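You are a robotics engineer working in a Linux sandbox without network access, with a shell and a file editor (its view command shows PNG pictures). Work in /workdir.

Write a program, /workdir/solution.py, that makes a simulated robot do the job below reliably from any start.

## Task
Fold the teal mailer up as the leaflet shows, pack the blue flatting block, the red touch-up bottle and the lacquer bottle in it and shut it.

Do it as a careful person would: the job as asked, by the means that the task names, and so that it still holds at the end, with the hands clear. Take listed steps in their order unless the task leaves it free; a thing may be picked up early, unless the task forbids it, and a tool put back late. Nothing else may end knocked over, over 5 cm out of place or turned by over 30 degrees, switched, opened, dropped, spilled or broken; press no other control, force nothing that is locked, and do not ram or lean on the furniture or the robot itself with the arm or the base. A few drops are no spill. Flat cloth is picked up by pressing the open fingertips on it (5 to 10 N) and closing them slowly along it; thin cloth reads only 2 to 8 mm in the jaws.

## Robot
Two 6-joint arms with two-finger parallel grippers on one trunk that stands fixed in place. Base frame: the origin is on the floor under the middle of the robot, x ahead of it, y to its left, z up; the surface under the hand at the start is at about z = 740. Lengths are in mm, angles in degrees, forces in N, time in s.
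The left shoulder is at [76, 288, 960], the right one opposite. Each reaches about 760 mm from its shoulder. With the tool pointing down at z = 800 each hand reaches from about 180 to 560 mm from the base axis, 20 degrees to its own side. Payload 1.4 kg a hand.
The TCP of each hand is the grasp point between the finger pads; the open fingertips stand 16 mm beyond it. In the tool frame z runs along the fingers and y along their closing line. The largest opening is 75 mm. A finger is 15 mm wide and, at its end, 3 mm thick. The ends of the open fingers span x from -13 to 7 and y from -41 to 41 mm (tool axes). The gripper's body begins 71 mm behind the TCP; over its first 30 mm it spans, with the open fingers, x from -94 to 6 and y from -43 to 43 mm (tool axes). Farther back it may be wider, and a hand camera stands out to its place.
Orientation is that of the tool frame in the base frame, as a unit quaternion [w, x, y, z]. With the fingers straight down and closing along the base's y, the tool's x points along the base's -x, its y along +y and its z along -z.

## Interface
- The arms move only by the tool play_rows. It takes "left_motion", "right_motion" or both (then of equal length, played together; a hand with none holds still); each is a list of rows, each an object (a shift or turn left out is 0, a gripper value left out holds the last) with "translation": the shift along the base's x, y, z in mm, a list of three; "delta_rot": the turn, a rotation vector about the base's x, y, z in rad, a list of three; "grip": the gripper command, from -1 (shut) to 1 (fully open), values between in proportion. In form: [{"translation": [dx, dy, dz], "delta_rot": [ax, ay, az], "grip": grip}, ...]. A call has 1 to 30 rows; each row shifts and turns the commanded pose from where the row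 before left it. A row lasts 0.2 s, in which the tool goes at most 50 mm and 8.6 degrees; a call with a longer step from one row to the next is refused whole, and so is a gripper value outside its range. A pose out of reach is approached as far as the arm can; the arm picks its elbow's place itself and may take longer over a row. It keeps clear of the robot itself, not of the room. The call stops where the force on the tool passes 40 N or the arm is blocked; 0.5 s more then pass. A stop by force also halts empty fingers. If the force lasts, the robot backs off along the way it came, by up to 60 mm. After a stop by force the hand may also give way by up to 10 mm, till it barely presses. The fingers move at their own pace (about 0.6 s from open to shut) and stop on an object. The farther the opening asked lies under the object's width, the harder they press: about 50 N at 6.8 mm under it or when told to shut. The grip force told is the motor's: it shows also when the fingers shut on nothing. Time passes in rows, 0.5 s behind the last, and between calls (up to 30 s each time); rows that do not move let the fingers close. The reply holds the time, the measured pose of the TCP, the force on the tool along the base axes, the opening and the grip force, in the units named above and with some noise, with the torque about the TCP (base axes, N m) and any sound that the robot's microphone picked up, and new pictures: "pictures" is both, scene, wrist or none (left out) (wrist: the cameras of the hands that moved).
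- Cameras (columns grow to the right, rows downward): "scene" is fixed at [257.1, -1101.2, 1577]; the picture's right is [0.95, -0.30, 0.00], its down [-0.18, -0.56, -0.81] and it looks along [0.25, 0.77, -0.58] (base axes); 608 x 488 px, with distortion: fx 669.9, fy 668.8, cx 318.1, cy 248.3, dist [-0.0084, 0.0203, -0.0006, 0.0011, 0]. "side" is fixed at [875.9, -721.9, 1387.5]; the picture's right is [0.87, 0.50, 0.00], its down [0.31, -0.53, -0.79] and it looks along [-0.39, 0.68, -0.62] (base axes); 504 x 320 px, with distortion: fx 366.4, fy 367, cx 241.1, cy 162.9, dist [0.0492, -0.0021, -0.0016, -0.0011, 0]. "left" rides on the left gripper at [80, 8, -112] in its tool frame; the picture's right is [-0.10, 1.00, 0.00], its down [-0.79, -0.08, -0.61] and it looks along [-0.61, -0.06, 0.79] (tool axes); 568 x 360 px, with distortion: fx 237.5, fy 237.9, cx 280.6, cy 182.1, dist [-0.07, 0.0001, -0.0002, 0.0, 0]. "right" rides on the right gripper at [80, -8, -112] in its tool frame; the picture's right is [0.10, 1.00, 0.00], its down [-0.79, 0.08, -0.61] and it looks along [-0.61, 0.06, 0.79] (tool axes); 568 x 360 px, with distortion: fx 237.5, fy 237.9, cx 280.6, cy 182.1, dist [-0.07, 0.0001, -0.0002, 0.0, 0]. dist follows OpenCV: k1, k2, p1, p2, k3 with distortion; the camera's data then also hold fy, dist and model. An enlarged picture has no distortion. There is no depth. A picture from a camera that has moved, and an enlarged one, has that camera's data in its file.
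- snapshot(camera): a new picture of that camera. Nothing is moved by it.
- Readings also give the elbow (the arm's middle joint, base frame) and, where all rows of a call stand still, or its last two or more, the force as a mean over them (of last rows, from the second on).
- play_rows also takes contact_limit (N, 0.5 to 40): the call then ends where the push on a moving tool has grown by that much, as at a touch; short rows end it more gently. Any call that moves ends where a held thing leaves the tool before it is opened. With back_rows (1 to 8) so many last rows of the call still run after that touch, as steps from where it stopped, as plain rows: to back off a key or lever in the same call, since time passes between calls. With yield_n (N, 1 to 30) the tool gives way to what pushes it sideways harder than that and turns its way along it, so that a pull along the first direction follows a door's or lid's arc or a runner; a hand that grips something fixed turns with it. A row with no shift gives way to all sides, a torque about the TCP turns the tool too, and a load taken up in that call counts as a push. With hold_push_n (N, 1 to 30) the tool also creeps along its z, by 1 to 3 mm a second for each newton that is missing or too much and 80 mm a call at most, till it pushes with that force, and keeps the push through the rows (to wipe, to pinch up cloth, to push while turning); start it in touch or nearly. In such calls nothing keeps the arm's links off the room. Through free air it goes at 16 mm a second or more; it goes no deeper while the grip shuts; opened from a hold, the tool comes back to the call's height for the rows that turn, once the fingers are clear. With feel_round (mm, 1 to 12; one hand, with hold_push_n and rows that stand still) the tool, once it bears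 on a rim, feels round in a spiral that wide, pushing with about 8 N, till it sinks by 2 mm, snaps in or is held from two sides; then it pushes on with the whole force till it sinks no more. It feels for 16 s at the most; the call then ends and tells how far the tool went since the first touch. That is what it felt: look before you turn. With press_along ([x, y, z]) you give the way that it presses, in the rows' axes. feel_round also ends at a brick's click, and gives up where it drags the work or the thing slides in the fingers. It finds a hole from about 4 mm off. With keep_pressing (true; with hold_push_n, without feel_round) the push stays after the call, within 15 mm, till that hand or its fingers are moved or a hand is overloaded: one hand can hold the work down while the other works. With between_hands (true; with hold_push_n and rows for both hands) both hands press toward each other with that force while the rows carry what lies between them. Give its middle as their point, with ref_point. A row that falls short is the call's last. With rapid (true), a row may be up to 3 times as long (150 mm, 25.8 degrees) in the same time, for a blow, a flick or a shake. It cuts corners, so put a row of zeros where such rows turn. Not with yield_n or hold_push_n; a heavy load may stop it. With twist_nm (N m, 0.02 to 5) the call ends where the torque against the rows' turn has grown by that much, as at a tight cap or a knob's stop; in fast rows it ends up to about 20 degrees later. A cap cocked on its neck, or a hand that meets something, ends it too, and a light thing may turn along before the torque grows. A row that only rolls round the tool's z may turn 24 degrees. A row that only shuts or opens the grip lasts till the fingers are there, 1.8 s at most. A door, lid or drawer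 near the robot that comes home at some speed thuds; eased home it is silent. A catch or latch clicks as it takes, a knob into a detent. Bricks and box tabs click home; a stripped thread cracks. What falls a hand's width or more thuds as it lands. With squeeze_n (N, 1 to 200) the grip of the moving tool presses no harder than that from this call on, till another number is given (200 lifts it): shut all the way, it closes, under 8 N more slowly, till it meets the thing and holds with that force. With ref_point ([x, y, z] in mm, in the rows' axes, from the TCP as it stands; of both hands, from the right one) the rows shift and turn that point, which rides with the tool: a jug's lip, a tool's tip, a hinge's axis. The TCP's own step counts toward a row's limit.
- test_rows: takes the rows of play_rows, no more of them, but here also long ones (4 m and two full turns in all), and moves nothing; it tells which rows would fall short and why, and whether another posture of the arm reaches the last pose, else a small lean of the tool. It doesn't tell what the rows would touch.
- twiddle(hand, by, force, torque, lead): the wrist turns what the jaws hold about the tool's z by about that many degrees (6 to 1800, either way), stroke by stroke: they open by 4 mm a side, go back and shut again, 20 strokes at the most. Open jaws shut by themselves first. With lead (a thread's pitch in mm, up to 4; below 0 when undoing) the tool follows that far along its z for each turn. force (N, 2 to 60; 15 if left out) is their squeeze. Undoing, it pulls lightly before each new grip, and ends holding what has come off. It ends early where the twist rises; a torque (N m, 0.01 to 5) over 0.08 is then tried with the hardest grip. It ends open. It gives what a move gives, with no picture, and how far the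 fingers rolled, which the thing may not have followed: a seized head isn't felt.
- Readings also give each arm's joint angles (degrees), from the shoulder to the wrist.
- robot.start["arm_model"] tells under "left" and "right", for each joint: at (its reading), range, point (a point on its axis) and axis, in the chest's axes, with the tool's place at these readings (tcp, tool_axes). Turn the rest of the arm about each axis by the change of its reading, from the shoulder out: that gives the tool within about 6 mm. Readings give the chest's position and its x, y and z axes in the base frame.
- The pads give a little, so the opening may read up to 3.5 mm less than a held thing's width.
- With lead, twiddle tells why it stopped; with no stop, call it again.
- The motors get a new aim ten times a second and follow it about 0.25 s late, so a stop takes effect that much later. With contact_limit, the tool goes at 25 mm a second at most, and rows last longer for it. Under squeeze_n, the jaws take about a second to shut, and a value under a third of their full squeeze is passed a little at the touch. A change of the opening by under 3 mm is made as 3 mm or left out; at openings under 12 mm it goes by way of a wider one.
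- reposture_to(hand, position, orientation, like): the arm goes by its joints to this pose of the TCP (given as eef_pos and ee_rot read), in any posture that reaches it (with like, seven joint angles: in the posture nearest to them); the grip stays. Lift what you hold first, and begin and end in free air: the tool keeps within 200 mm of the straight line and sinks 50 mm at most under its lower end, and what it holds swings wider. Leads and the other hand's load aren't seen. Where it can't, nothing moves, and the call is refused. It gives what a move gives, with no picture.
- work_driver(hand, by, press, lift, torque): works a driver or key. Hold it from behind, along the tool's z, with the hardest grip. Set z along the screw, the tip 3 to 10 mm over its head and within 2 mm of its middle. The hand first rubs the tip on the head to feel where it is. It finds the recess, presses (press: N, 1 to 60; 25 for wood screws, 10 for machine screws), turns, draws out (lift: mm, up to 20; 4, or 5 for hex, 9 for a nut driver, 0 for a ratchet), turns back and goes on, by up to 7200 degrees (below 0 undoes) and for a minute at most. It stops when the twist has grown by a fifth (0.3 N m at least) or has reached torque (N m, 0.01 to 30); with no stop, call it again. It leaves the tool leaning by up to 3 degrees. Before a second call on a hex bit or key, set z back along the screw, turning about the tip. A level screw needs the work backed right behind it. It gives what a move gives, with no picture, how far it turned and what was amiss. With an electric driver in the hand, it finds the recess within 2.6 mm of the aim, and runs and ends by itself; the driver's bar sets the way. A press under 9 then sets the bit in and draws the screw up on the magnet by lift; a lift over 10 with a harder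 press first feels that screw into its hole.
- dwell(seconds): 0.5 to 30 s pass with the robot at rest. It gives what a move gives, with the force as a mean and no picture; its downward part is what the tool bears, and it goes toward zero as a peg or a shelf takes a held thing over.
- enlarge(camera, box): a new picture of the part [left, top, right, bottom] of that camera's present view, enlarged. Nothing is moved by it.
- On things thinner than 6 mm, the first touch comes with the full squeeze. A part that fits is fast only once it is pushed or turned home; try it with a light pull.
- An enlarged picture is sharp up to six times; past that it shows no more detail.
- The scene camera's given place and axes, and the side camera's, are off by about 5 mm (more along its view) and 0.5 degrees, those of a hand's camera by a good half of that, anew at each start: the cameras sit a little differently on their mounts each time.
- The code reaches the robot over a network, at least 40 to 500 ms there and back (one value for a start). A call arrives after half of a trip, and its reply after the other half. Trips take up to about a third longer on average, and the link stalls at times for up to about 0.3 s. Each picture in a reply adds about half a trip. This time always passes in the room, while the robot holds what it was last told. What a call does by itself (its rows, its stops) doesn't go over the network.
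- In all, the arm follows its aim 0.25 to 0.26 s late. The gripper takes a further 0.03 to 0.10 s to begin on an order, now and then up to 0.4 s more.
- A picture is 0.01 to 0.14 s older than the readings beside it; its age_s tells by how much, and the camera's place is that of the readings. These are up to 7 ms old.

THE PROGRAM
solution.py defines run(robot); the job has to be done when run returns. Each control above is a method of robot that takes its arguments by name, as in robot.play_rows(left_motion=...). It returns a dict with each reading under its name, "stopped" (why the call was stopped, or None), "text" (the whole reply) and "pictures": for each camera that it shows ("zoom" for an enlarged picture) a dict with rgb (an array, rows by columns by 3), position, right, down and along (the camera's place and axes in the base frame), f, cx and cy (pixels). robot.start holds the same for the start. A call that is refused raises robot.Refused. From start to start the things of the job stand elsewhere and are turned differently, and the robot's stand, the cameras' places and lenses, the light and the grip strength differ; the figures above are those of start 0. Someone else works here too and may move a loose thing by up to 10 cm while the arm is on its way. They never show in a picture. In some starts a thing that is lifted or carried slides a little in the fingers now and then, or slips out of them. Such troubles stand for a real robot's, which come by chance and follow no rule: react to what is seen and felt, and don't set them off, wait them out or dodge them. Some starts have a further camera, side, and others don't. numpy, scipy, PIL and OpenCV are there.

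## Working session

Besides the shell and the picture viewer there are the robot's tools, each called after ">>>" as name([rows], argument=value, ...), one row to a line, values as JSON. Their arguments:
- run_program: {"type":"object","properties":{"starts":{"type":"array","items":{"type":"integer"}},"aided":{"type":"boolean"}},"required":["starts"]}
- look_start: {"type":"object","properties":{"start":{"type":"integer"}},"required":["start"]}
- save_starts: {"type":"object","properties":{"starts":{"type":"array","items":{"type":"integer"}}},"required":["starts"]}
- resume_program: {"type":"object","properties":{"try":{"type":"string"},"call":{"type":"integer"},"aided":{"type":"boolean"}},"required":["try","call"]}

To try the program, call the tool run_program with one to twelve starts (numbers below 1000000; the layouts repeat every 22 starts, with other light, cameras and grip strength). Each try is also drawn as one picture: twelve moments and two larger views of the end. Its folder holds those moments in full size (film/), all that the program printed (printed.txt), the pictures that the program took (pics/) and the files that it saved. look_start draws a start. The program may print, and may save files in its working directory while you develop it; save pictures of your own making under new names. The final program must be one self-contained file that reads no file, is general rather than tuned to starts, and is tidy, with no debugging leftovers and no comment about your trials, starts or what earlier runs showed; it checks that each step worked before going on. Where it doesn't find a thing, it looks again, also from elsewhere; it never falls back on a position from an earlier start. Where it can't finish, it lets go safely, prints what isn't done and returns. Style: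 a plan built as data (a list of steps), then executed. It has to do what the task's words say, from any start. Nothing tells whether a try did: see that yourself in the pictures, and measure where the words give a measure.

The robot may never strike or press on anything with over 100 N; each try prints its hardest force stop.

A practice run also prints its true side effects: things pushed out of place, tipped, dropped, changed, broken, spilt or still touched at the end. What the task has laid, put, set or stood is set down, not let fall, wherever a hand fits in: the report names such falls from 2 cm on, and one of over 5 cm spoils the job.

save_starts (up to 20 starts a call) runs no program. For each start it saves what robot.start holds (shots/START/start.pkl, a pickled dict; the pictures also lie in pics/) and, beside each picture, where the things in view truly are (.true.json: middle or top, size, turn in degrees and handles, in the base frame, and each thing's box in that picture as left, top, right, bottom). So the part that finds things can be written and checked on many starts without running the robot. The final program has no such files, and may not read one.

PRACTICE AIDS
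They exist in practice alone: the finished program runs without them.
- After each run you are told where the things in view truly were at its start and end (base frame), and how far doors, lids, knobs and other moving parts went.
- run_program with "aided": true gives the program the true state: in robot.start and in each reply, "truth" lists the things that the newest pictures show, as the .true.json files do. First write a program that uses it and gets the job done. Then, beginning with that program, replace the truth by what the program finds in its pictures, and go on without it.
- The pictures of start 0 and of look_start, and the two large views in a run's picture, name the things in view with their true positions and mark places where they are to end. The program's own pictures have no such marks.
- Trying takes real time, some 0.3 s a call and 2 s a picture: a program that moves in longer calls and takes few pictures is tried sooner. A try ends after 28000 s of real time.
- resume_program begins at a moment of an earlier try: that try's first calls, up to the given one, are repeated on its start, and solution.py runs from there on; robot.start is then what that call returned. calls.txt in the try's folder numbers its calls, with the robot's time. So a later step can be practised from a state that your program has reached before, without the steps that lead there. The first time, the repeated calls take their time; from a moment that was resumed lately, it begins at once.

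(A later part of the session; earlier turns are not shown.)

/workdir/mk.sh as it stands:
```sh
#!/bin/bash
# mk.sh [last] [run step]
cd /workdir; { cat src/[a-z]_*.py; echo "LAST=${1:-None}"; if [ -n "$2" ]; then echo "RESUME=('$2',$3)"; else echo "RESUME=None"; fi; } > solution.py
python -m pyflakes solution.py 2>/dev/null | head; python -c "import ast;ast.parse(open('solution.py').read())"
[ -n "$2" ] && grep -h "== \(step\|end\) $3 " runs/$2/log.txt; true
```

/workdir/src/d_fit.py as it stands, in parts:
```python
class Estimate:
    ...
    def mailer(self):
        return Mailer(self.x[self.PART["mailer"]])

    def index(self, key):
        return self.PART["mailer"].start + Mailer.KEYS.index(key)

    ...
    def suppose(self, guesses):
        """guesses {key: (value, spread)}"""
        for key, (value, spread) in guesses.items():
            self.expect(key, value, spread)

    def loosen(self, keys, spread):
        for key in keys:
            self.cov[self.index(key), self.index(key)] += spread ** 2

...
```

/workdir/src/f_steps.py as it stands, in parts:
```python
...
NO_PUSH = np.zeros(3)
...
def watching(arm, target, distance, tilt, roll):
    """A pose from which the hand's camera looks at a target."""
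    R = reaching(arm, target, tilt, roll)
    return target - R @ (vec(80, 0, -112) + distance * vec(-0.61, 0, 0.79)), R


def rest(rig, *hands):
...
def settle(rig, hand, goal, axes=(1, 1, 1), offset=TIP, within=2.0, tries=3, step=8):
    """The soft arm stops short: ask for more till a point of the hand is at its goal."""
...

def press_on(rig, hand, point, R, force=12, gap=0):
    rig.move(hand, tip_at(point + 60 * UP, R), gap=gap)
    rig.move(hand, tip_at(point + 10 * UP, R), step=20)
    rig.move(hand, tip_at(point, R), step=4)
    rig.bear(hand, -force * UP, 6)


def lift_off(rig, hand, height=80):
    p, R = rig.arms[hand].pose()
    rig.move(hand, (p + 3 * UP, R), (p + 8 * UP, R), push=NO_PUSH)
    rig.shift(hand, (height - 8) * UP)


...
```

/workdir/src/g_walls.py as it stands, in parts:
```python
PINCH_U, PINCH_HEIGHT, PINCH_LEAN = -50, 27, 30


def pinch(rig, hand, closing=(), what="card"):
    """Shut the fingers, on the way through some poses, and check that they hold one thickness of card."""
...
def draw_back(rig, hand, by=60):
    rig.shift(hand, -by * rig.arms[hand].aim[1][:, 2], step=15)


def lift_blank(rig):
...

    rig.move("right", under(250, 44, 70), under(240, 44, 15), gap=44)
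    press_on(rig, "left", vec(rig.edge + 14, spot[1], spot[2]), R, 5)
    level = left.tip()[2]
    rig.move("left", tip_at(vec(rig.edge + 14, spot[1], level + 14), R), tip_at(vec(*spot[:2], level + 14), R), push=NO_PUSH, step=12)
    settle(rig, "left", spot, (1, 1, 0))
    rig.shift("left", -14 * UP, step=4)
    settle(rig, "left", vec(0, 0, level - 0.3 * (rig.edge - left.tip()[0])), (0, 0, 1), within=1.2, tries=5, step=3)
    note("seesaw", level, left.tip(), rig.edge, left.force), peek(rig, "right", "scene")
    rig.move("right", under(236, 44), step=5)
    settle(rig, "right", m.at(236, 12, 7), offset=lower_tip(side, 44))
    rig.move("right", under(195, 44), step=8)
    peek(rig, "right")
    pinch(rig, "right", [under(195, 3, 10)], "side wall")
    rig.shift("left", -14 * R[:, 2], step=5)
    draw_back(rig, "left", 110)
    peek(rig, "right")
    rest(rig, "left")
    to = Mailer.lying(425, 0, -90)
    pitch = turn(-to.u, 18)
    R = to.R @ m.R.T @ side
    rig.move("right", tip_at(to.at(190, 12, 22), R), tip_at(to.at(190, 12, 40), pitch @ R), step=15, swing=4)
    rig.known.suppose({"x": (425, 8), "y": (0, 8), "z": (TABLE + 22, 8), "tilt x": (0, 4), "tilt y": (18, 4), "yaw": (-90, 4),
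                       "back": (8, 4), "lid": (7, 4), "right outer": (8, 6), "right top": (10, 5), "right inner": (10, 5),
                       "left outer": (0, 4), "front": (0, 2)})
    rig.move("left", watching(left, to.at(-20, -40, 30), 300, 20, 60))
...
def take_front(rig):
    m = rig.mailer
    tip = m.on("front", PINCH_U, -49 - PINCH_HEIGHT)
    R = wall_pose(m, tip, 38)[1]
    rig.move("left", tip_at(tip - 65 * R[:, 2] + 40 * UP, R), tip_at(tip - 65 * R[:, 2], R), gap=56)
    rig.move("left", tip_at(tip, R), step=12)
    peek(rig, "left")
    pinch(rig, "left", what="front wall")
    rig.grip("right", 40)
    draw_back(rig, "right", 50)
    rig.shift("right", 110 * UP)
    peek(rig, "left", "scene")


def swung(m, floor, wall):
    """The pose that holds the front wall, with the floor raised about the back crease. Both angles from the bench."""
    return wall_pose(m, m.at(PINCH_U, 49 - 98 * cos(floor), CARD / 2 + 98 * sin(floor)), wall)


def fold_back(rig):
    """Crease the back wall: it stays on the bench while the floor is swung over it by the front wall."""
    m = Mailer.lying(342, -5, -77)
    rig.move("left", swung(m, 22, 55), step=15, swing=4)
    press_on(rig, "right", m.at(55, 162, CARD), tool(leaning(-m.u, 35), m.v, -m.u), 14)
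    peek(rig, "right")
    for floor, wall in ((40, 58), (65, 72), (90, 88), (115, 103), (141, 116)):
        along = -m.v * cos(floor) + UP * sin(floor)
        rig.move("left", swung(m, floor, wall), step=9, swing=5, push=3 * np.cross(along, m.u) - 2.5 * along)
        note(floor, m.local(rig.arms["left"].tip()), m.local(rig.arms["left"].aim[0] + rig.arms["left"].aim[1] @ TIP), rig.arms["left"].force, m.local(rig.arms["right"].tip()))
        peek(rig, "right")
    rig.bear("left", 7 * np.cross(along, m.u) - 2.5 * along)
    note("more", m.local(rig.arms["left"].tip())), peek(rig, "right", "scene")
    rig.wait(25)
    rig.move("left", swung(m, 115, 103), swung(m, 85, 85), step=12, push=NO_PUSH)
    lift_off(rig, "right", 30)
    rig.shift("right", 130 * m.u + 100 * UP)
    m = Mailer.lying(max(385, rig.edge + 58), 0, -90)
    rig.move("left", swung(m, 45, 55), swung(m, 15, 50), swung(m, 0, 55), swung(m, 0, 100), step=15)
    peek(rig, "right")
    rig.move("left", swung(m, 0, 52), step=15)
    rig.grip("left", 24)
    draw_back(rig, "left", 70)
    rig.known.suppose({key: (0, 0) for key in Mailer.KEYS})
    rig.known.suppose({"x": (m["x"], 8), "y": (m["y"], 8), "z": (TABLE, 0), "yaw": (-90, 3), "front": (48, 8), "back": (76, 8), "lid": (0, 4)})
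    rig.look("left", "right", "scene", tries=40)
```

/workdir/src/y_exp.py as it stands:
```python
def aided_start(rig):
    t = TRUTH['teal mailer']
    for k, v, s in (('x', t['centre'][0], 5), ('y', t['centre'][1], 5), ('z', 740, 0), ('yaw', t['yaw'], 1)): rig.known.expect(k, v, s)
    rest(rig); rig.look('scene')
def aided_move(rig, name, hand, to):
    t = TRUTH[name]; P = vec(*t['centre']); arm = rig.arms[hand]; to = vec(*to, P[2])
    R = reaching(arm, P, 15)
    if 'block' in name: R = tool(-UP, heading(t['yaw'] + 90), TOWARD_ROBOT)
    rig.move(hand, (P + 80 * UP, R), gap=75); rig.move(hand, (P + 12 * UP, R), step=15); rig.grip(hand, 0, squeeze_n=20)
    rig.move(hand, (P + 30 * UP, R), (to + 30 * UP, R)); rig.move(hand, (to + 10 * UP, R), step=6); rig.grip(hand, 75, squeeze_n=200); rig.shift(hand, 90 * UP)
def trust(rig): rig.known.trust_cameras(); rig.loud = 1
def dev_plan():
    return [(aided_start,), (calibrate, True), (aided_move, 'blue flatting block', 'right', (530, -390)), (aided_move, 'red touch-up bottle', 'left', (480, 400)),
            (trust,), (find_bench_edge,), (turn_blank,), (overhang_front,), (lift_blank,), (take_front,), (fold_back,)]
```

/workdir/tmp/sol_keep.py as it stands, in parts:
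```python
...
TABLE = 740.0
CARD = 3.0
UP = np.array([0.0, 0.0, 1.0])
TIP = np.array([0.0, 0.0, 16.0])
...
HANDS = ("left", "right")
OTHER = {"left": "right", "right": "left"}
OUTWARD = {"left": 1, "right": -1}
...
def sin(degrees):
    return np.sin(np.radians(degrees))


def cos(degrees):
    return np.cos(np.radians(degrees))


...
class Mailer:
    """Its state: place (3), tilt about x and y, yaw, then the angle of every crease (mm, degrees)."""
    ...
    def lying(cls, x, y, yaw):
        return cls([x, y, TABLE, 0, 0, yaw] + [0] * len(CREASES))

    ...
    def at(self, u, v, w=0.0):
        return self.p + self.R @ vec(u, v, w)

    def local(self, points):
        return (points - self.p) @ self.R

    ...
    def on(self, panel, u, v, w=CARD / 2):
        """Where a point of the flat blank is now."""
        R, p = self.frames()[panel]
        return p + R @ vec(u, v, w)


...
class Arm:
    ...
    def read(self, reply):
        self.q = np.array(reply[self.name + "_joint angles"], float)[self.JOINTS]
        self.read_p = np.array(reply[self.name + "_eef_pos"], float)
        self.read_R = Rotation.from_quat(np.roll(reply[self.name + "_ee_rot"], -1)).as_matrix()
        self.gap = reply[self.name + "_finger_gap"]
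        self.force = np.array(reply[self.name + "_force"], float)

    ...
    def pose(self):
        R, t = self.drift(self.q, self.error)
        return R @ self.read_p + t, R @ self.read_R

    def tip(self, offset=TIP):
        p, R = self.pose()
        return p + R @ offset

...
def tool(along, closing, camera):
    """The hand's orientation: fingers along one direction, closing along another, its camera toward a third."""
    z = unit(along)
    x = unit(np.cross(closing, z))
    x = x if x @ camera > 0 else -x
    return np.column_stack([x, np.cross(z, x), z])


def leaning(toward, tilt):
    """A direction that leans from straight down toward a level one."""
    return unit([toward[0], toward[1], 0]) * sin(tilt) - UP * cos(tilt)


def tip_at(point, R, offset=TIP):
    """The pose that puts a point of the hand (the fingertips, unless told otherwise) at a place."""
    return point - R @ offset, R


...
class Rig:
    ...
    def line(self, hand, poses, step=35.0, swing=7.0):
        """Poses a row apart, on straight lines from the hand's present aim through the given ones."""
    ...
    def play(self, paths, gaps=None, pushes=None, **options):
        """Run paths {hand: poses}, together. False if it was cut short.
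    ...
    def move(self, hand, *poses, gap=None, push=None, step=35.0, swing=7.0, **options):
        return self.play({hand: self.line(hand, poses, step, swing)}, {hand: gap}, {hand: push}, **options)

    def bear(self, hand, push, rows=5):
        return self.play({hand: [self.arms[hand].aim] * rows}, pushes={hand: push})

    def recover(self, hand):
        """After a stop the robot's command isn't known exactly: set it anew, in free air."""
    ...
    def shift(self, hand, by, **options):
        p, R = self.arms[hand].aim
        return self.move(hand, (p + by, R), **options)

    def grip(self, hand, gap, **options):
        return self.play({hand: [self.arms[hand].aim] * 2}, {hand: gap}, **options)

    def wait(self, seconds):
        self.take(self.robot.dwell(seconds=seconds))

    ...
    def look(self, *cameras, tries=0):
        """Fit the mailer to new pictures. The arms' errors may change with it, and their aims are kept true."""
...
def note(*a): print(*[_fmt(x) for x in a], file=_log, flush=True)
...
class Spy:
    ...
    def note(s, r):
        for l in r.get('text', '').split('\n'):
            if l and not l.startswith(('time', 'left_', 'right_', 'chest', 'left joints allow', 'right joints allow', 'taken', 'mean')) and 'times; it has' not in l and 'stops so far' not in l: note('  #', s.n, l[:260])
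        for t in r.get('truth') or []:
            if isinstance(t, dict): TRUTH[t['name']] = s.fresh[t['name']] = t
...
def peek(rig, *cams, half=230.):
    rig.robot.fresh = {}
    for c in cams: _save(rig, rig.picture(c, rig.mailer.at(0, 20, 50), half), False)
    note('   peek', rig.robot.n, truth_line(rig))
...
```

View /workdir/tmp/m.jpg

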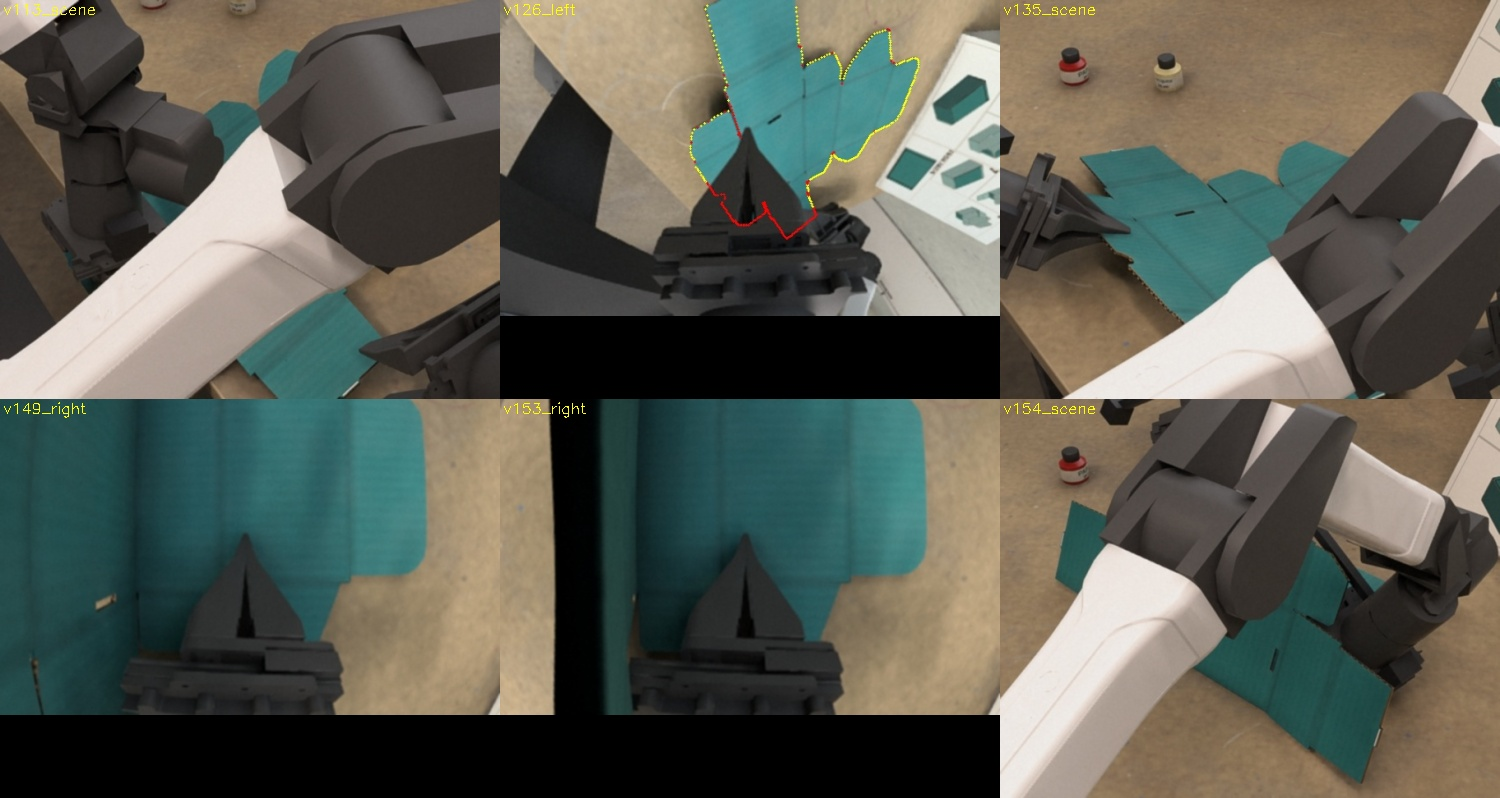

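```bash
cd /workdir
python - <<'E'
s=open('src/f_steps.py').read()
s=s.replace('''    rig.move(hand, tip_at(point + 60 * UP, R), gap=gap)
''','''    rig.move(hand, tip_at(point + hover * UP, R), gap=gap)
    rig.recover(hand)
''').replace("force=12, gap=0):","force=12, gap=0, hover=60):")
open('src/f_steps.py','w').write(s)
s=open('src/g_walls.py').read()
s=s.replace('''    draw_back(rig, "right", 50)
    rig.shift("right", 110 * UP)
    peek(rig, "left", "scene")
''','''    draw_back(rig, "right", 28)
    rig.move("right", tip_at(m.on("right inner", 245, 12) + 110 * UP, tool(leaning(-m.u, 35), m.v + UP, -m.u)))
''')
s=s.replace('''    peek(rig, "left")
    pinch(rig, "left"''','''    pinch(rig, "left"''')
s=s.replace('''    note("seesaw", level, left.tip(), rig.edge, left.force), peek(rig, "right", "scene")
''','''    note("seesaw", level, left.tip(), rig.edge, left.force)
''').replace('''    peek(rig, "right")
    pinch(rig, "right"''','''    pinch(rig, "right"''').replace('''    peek(rig, "right")
    rest(rig, "left")''','''    rest(rig, "left")''')
s=s[:s.index('def fold_back')]+'''def fold_back(rig):
    """Crease the back wall: it stays on the bench while the floor is swung over it by the front wall."""
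    m, arm = Mailer.lying(342, -5, -77), rig.arms["left"]
    rig.move("left", swung(m, 22, 55), step=15, swing=4)
    press_on(rig, "right", m.at(50, 180, CARD), tool(leaning(-m.u + 0.2 * m.v, 35), m.v, -m.u), 14)
    for floor, wall in ((40, 58), (65, 72), (90, 88), (120, 104)):
        along = -m.v * cos(floor) + UP * sin(floor)
        rig.move("left", swung(m, floor, wall), step=9, swing=5, push=3 * np.cross(along, m.u) - 2.5 * along)
    note(m.local(rig.arms["right"].tip())), peek(rig, "right")
    lift_off(rig, "right", 20)
    rig.shift("right", 90 * m.u + 15 * m.v + 110 * UP)
    peek(rig, "right")
    rig.move("left", swung(m, 142, 116), step=6, push=-5 * UP)
    settle(rig, "left", swung(m, 140, 116)[0], (0, 0, 1), np.zeros(3), tries=2, step=4)
    note(m.local(arm.pose()[0]), m.local(swung(m, 140, 116)[0]), arm.force), peek(rig, "right", "scene")
    rig.wait(25)
    rig.move("left", swung(m, 115, 103), swung(m, 85, 85), step=12, push=NO_PUSH)
    m = WORK
    rig.move("left", swung(m, 45, 55), swung(m, 15, 50), swung(m, 0, 55), swung(m, 0, 104), step=15)
    rig.move("left", swung(m, 0, 54), step=15)
    rig.grip("left", 24)
    draw_back(rig, "left", 70)
    rig.known.suppose({key: (0, 0) for key in Mailer.KEYS})
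    rig.known.suppose({"x": (m["x"], 8), "y": (m["y"], 8), "z": (TABLE, 0), "yaw": (-90, 3), "front": (48, 8), "back": (76, 8), "lid": (0, 4)})
    rig.look("left", "right", "scene", tries=40)


def survey(rig, *hands, tries=30):
    """Draw the hands back to where their cameras see the whole mailer, and look."""
    hands = hands or HANDS
    poses = {hand: watching(rig.arms[hand], rig.mailer.at(-30 * OUTWARD[hand], 0, 45), 330, 5, 15) for hand in hands}
    rig.play({hand: rig.line(hand, [pose]) for hand, pose in poses.items()})
    for hand in hands:
        rig.recover(hand)
    rig.look(*hands, "scene", tries=tries)


def moved(rig, by=5, **creases):
    """The mailer may have slid, and these creases are thought to rest at (angle, spread)."""
    rig.known.loosen(["x", "y"], by)
    rig.known.loosen(["yaw"], by / 2)
    rig.known.suppose({key.replace("_", " "): guess for key, guess in creases.items()})


def fold_front(rig):
    """Push the front wall well past upright, so that it springs back to about upright."""
    m = rig.mailer

    def against(angle, tilt, radius=45):
        point = m.at(24, -49 - radius * cos(angle) - 4 * sin(angle), CARD / 2 + radius * sin(angle) - 4 * cos(angle))
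        return tip_at(point, tool(leaning(m.v, tilt), m.v, -m.u))

    start = against(22, 35, 62)
    rig.move("left", (start[0] + 70 * UP, start[1]), start, gap=0)
    press_on(rig, "right", m.at(35, 17, CARD), tool(leaning(-m.u, 35), m.v, m.u), 16, hover=90)
    note(m.local(rig.arms["right"].tip()))
    rig.move("left", against(45, 35, 48), against(70, 35), against(90, 38), step=8, push=3.5 * m.v)
    rig.move("left", against(115, 44), against(141, 50), step=6, push=5 * leaning(m.v, 42))
    settle(rig, "left", against(139, 50)[0], offset=np.zeros(3), tries=2, step=4)
    note(m.local(rig.arms["left"].tip()), rig.arms["left"].force, m.local(rig.arms["right"].tip())), peek(rig, "left", "scene")
    rig.wait(25)
    rig.move("left", against(110, 44), against(80, 38), against(55, 35, 70), step=12, push=NO_PUSH)
    rig.shift("left", 90 * UP)
    lift_off(rig, "right", 100)
    moved(rig, front=(82, 6), back=(None, 3))
    survey(rig)


def hold_pose(m, hand, lean=30):
    """The pose that pinches the upright front wall, from the hand's own side."""
    inward = m.u * OUTWARD[hand]
    up = m.R[:, 2]
    return tip_at(m.at(-38 * OUTWARD[hand], -49, 27), tool(-up * cos(lean) + inward * sin(lean), m.v, -inward))


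def hold_front(rig, hand):
    m = rig.mailer
    p, R = hold_pose(m, hand)
    out = -m.v * 35 * cos(m["front"])
    rig.move(hand, (p + out + 75 * UP, R), gap=40)
    rig.move(hand, (p + out, R), step=12)
    settle(rig, hand, p + out, offset=np.zeros(3))
    pinch(rig, hand, [(p, R)], "front wall")
    rig.bear(hand, -10 * UP)
    moved(rig, 3, front=(90, 2))


def let_go(rig, hand):
    rig.bear(hand, NO_PUSH, 3)
    rig.grip(hand, 36)
    rig.shift(hand, 75 * UP, step=15)


def fold_ear(rig, hand, wall):
    m, name, s, t = rig.mailer, f"{hand} {wall} ear", -OUTWARD[hand], 1 if wall == "back" else -1
    R = tool(leaning(-s * m.u, 40), m.v, UP)
    hinge = m.at(82.4 * s, t * (49 + 20 * cos(m[wall])), 17)

    def against(angle, radius=33, off=4):
        along, normal = (s * m.u * cos(a) - t * m.v * sin(a) for a in (angle, angle + 90))
        return tip_at(hinge + radius * along - off * normal, R)

    def push(angle):
        return 2 * (s * m.u * cos(angle + 90) - t * m.v * sin(angle + 90))

    p = against(0, 33, 24)[0]
    rig.move(hand, (p + 45 * s * m.u + 90 * UP, R), (p + 45 * s * m.u + 10 * UP, R), gap=0)
    rig.move(hand, (p, R), step=15)
    settle(rig, hand, p, offset=np.zeros(3), within=3)
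    for angle in (30, 60, 90, 120, 148):
        rig.move(hand, against(angle - 15), against(angle), step=6, push=push(angle))
        if angle in (60, 120): note(angle, m.local(rig.arms[hand].tip()), m.local(against(angle)[0] + R @ TIP)), peek(rig, hand)
    settle(rig, hand, against(148)[0], offset=np.zeros(3), tries=2, step=4)
    note(m.local(rig.arms[hand].tip()), m.local(against(148)[0] + R @ TIP), m.local(rig.arms[OTHER[hand]].tip())), peek(rig, hand)
    rig.wait(10)
    rig.move(hand, against(120), against(90), against(55, 36), step=10, push=NO_PUSH)
    rig.shift(hand, 40 * s * m.u + 90 * UP)
    moved(rig, 3, **{name: (80, 10), wall: (None, 4)})
    survey(rig, hand)


'''
s=s.replace("PINCH_U, PINCH_HEIGHT, PINCH_LEAN = -50, 27, 30\n","PINCH_U, PINCH_HEIGHT, PINCH_LEAN = -50, 27, 30\nWORK = Mailer.lying(400, 0, -90)\n")
open('src/g_walls.py','w').write(s)
E
sed -i 's/(fold_back,)/(fold_back,), (fold_front,),\n            (hold_front, "right"), (fold_ear, "left", "front"), (fold_ear, "left", "back"), (let_go, "right")/' src/y_exp.py; ./mk.sh 15 042_start8 9
```

```text
== step 9 take_front [] call 126
```

>>> resume_program(try="042_start8", call=126, aided=true)

```text
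start 8: the program ran to its end; ended at 324 s after 58 calls; force stops 0; side effects: kit box is still touched; kit box front is still touched; picture: runs/043_start8/film.png
truly, at the start (base frame, mm): teal mailer middle [442.0, 18.0, 741.0], turned 162.0 degrees; blue flatting block middle [456.0, -307.0, 750.0], turned -114.0 degrees; teal mailer inside top [440.0, 15.0, 743.0], turned 162.0 degrees; red touch-up bottle middle [403.0, 218.0, 760.0], turned 129.0 degrees; lacquer bottle middle [560.0, 326.0, 760.0], turned -149.0 degrees; teal mailer right lid wing middle [298.0, -103.0, 741.0], turned to 0.0 degrees (shut 90.0, open 0.0); teal mailer right back ear middle [318.0, -25.0, 741.0], turned to 0.0 degrees (shut 90.0, open 0.0); teal mailer right front ear middle [368.0, 127.0, 741.0], turned to -0.0 degrees (shut 90.0, open 0.0); teal mailer lid middle [391.0, -135.0, 741.0], turned to -0.0 degrees (shut 90.0, open 0.0); teal mailer back wall middle [416.0, -59.0, 741.0], turned to -0.0 degrees (shut 90.0, open 0.0); teal mailer tuck flap middle [367.0, -207.0, 741.0], turned to -0.0 degrees (shut 90.0, open 0.0); teal mailer right wall top middle [295.0, 67.0, 741.0], turned to -0.0 degrees (shut 90.0, open 0.0); teal mailer right outer wall middle [329.0, 56.0, 741.0], turned to -0.0 degrees (shut 90.0, open 0.0); teal mailer right inner wall middle [262.0, 78.0, 741.0], turned to -0.0 degrees (shut 90.0, open 0.0); teal mailer front wall middle [467.0, 95.0, 741.0], turned to 0.0 degrees (shut 90.0, open 0.0); teal mailer left lid wing middle [484.0, -165.0, 741.0], turned to 0.0 degrees (shut 90.0, open 0.0)
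truly, at the end (base frame, mm): teal mailer middle [346.0, 96.0, 859.0], turned -54.0 degrees; blue flatting block middle [541.0, -392.0, 750.0], turned -115.0 degrees; teal mailer inside top [347.0, 97.0, 855.0], turned -54.0 degrees; red touch-up bottle middle [478.0, 411.0, 760.0], turned 129.0 degrees; lacquer bottle middle [560.0, 326.0, 760.0], turned -149.0 degrees; teal mailer left front ear middle [287.0, 175.0, 946.0], turned to 1.3 degrees (shut 90.0, open 0.0); teal mailer left outer wall middle [276.0, 191.0, 867.0], turned to -0.1 degrees (shut 90.0, open 0.0); teal mailer front wall middle [348.0, 90.0, 940.0], turned to -1.3 degrees (shut 90.0, open 0.0); teal mailer left wall top middle [255.0, 220.0, 870.0], turned to -0.1 degrees (shut 90.0, open 0.0); teal mailer right outer wall middle [413.0, -1.0, 851.0], turned to -3.5 degrees (shut 90.0, open 0.0); teal mailer right back ear middle [427.0, 32.0, 790.0], turned to -1.4 degrees (shut 90.0, open 0.0); teal mailer right wall top middle [432.0, -32.0, 849.0], turned to -0.1 degrees (shut 90.0, open 0.0); teal mailer left back ear middle [305.0, 200.0, 804.0], turned to -1.5 degrees (shut 90.0, open 0.0); teal mailer left inner wall middle [235.0, 249.0, 872.0], turned to -0.0 degrees (shut 90.0, open 0.0); teal mailer right inner wall middle [451.0, -61.0, 846.0], turned to 0.0 degrees (shut 90.0, open 0.0); teal mailer back wall middle [368.0, 117.0, 797.0], turned to 65.8 degrees (shut 90.0, open 0.0)
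truly, parts that move: teal mailer right lid wing turns from 90 (shut) to 0 (open) degrees: 0 at the start, 0 to 0.3 on the way, 0.3 at the end; teal mailer right back ear turns from 90 (shut) to 0 (open) degrees: 0 at the start, -2.7 to 2.2 on the way, -1.4 at the end; teal mailer right front ear turns from 90 (shut) to 0 (open) degrees: -0 at the start, -14 to 0.5 on the way, -14 at the end; teal mailer lid turns from 90 (shut) to 0 (open) degrees: -0 at the start, -0.1 to 27.5 on the way, 7.8 at the end; teal mailer back wall turns from 90 (shut) to 0 (open) degrees: -0 at the start, -0.2 to 141.1 on the way, 65.8 at the end; teal mailer tuck flap turns from 90 (shut) to 0 (open) degrees: -0 at the start, -0 to 1.6 on the way, 1 at the end; teal mailer right wall top turns from 90 (shut) to 0 (open) degrees: -0 at the start, -0.5 to 12.3 on the way, -0.1 at the end; teal mailer right outer wall turns from 90 (shut) to 0 (open) degrees: -0 at the start, -3.5 to 12.8 on the way, -3.5 at the end
```

```bash
cd /workdir; ./lg
```

```text
--- 043_start8
== step 9 take_front [] call 126
pinch 2.1
== step 10 fold_back [] call 132
[ 51.8 176.1 0.3]
peek 142 [425.0, 12.0, 789.0] y-77.0 t109 back=108 front=-4 RO=2
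peek 146 [430.0, 15.0, 789.0] y-77.0 t109 back=109 front=-5 RO=2
[-56.4 152.7 103.7] [-58. 142. 101.2] [2.1 0.2 9.8]
peek 151 [451.0, 20.0, 776.0] y-76.0 t138 back=137 front=-23 LO=-3
look 160 [0.07 0.05 0.00] [377.9 9.3 740. 0. 0. -91.9] front=37 back=78 | true [309.0, 17.0, 788.0] y-86.0 t111 back=110 front=-59 lid=8
== step 11 fold_front [] call 160
[36.1 14.6 2.8]
[ 38.6 -15.2 44.4] [-16.2 -1.7 14.2] [47.1 54.7 2.9]
peek 171 [411.0, -92.0, 765.0] y-85.0 t29 back=43 front=6 LO=6 lid=8 RO=7
look 180 [0.02 0.04 0.03] [378.9 13.1 740. -0. 0. -94.2] front=82 back=81 lid=3 | true [345.0, 96.0, 859.0] y-54.0 t90 back=66 RFE=-14 RO=-4
== step 12 hold_front [right] call 180
pinch 0.00
Traceback (most recent call last): File "solution.py", line 1190, in run note('== step', i, step.__name__, args, 'call', rig.robot.n); _dump(rig, 'ck%d.pkl' % i); step(rig, *args) ~~~~^^^^^^^^^^^^ File "solution.py", line 1060, in hold_front pinch(ri
```

```bash
cd /workdir && ls && wc -l src/* && cat mk.sh lg
```

```text
box.py
devlib.py
dry.py
e.py
kin.py
lg
mk.sh
mont.py
off.py
pics
runs
shots
solution.py
src
start0
tmp
vis.py
  170 src/a_geo.py
  110 src/b_arm.py
  136 src/c_see.py
  163 src/d_fit.py
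  117 src/e_rig.py
  204 src/f_steps.py
  198 src/g_walls.py
   15 src/y_exp.py
   79 src/z_dev.py
 1192 total
#!/bin/bash
# mk.sh [last] [run step]
cd /workdir; { cat src/[a-z]_*.py; echo "LAST=${1:-None}"; if [ -n "$2" ]; then echo "RESUME=('$2',$3)"; else echo "RESUME=None"; fi; } > solution.py
python -m pyflakes solution.py 2>/dev/null | head; python -c "import ast;ast.parse(open('solution.py').read())"
[ -n "$2" ] && grep -h "== \(step\|end\) $3 " runs/$2/log.txt; true
#!/bin/bash
# lg [n]: log of the last n runs
for d in $(ls -d /workdir/runs/*|tail -${1:-1}); do echo "--- $(basename $d)"; cut -c1-${W:-250} $d/log.txt | tail -${T:-70}; done
```

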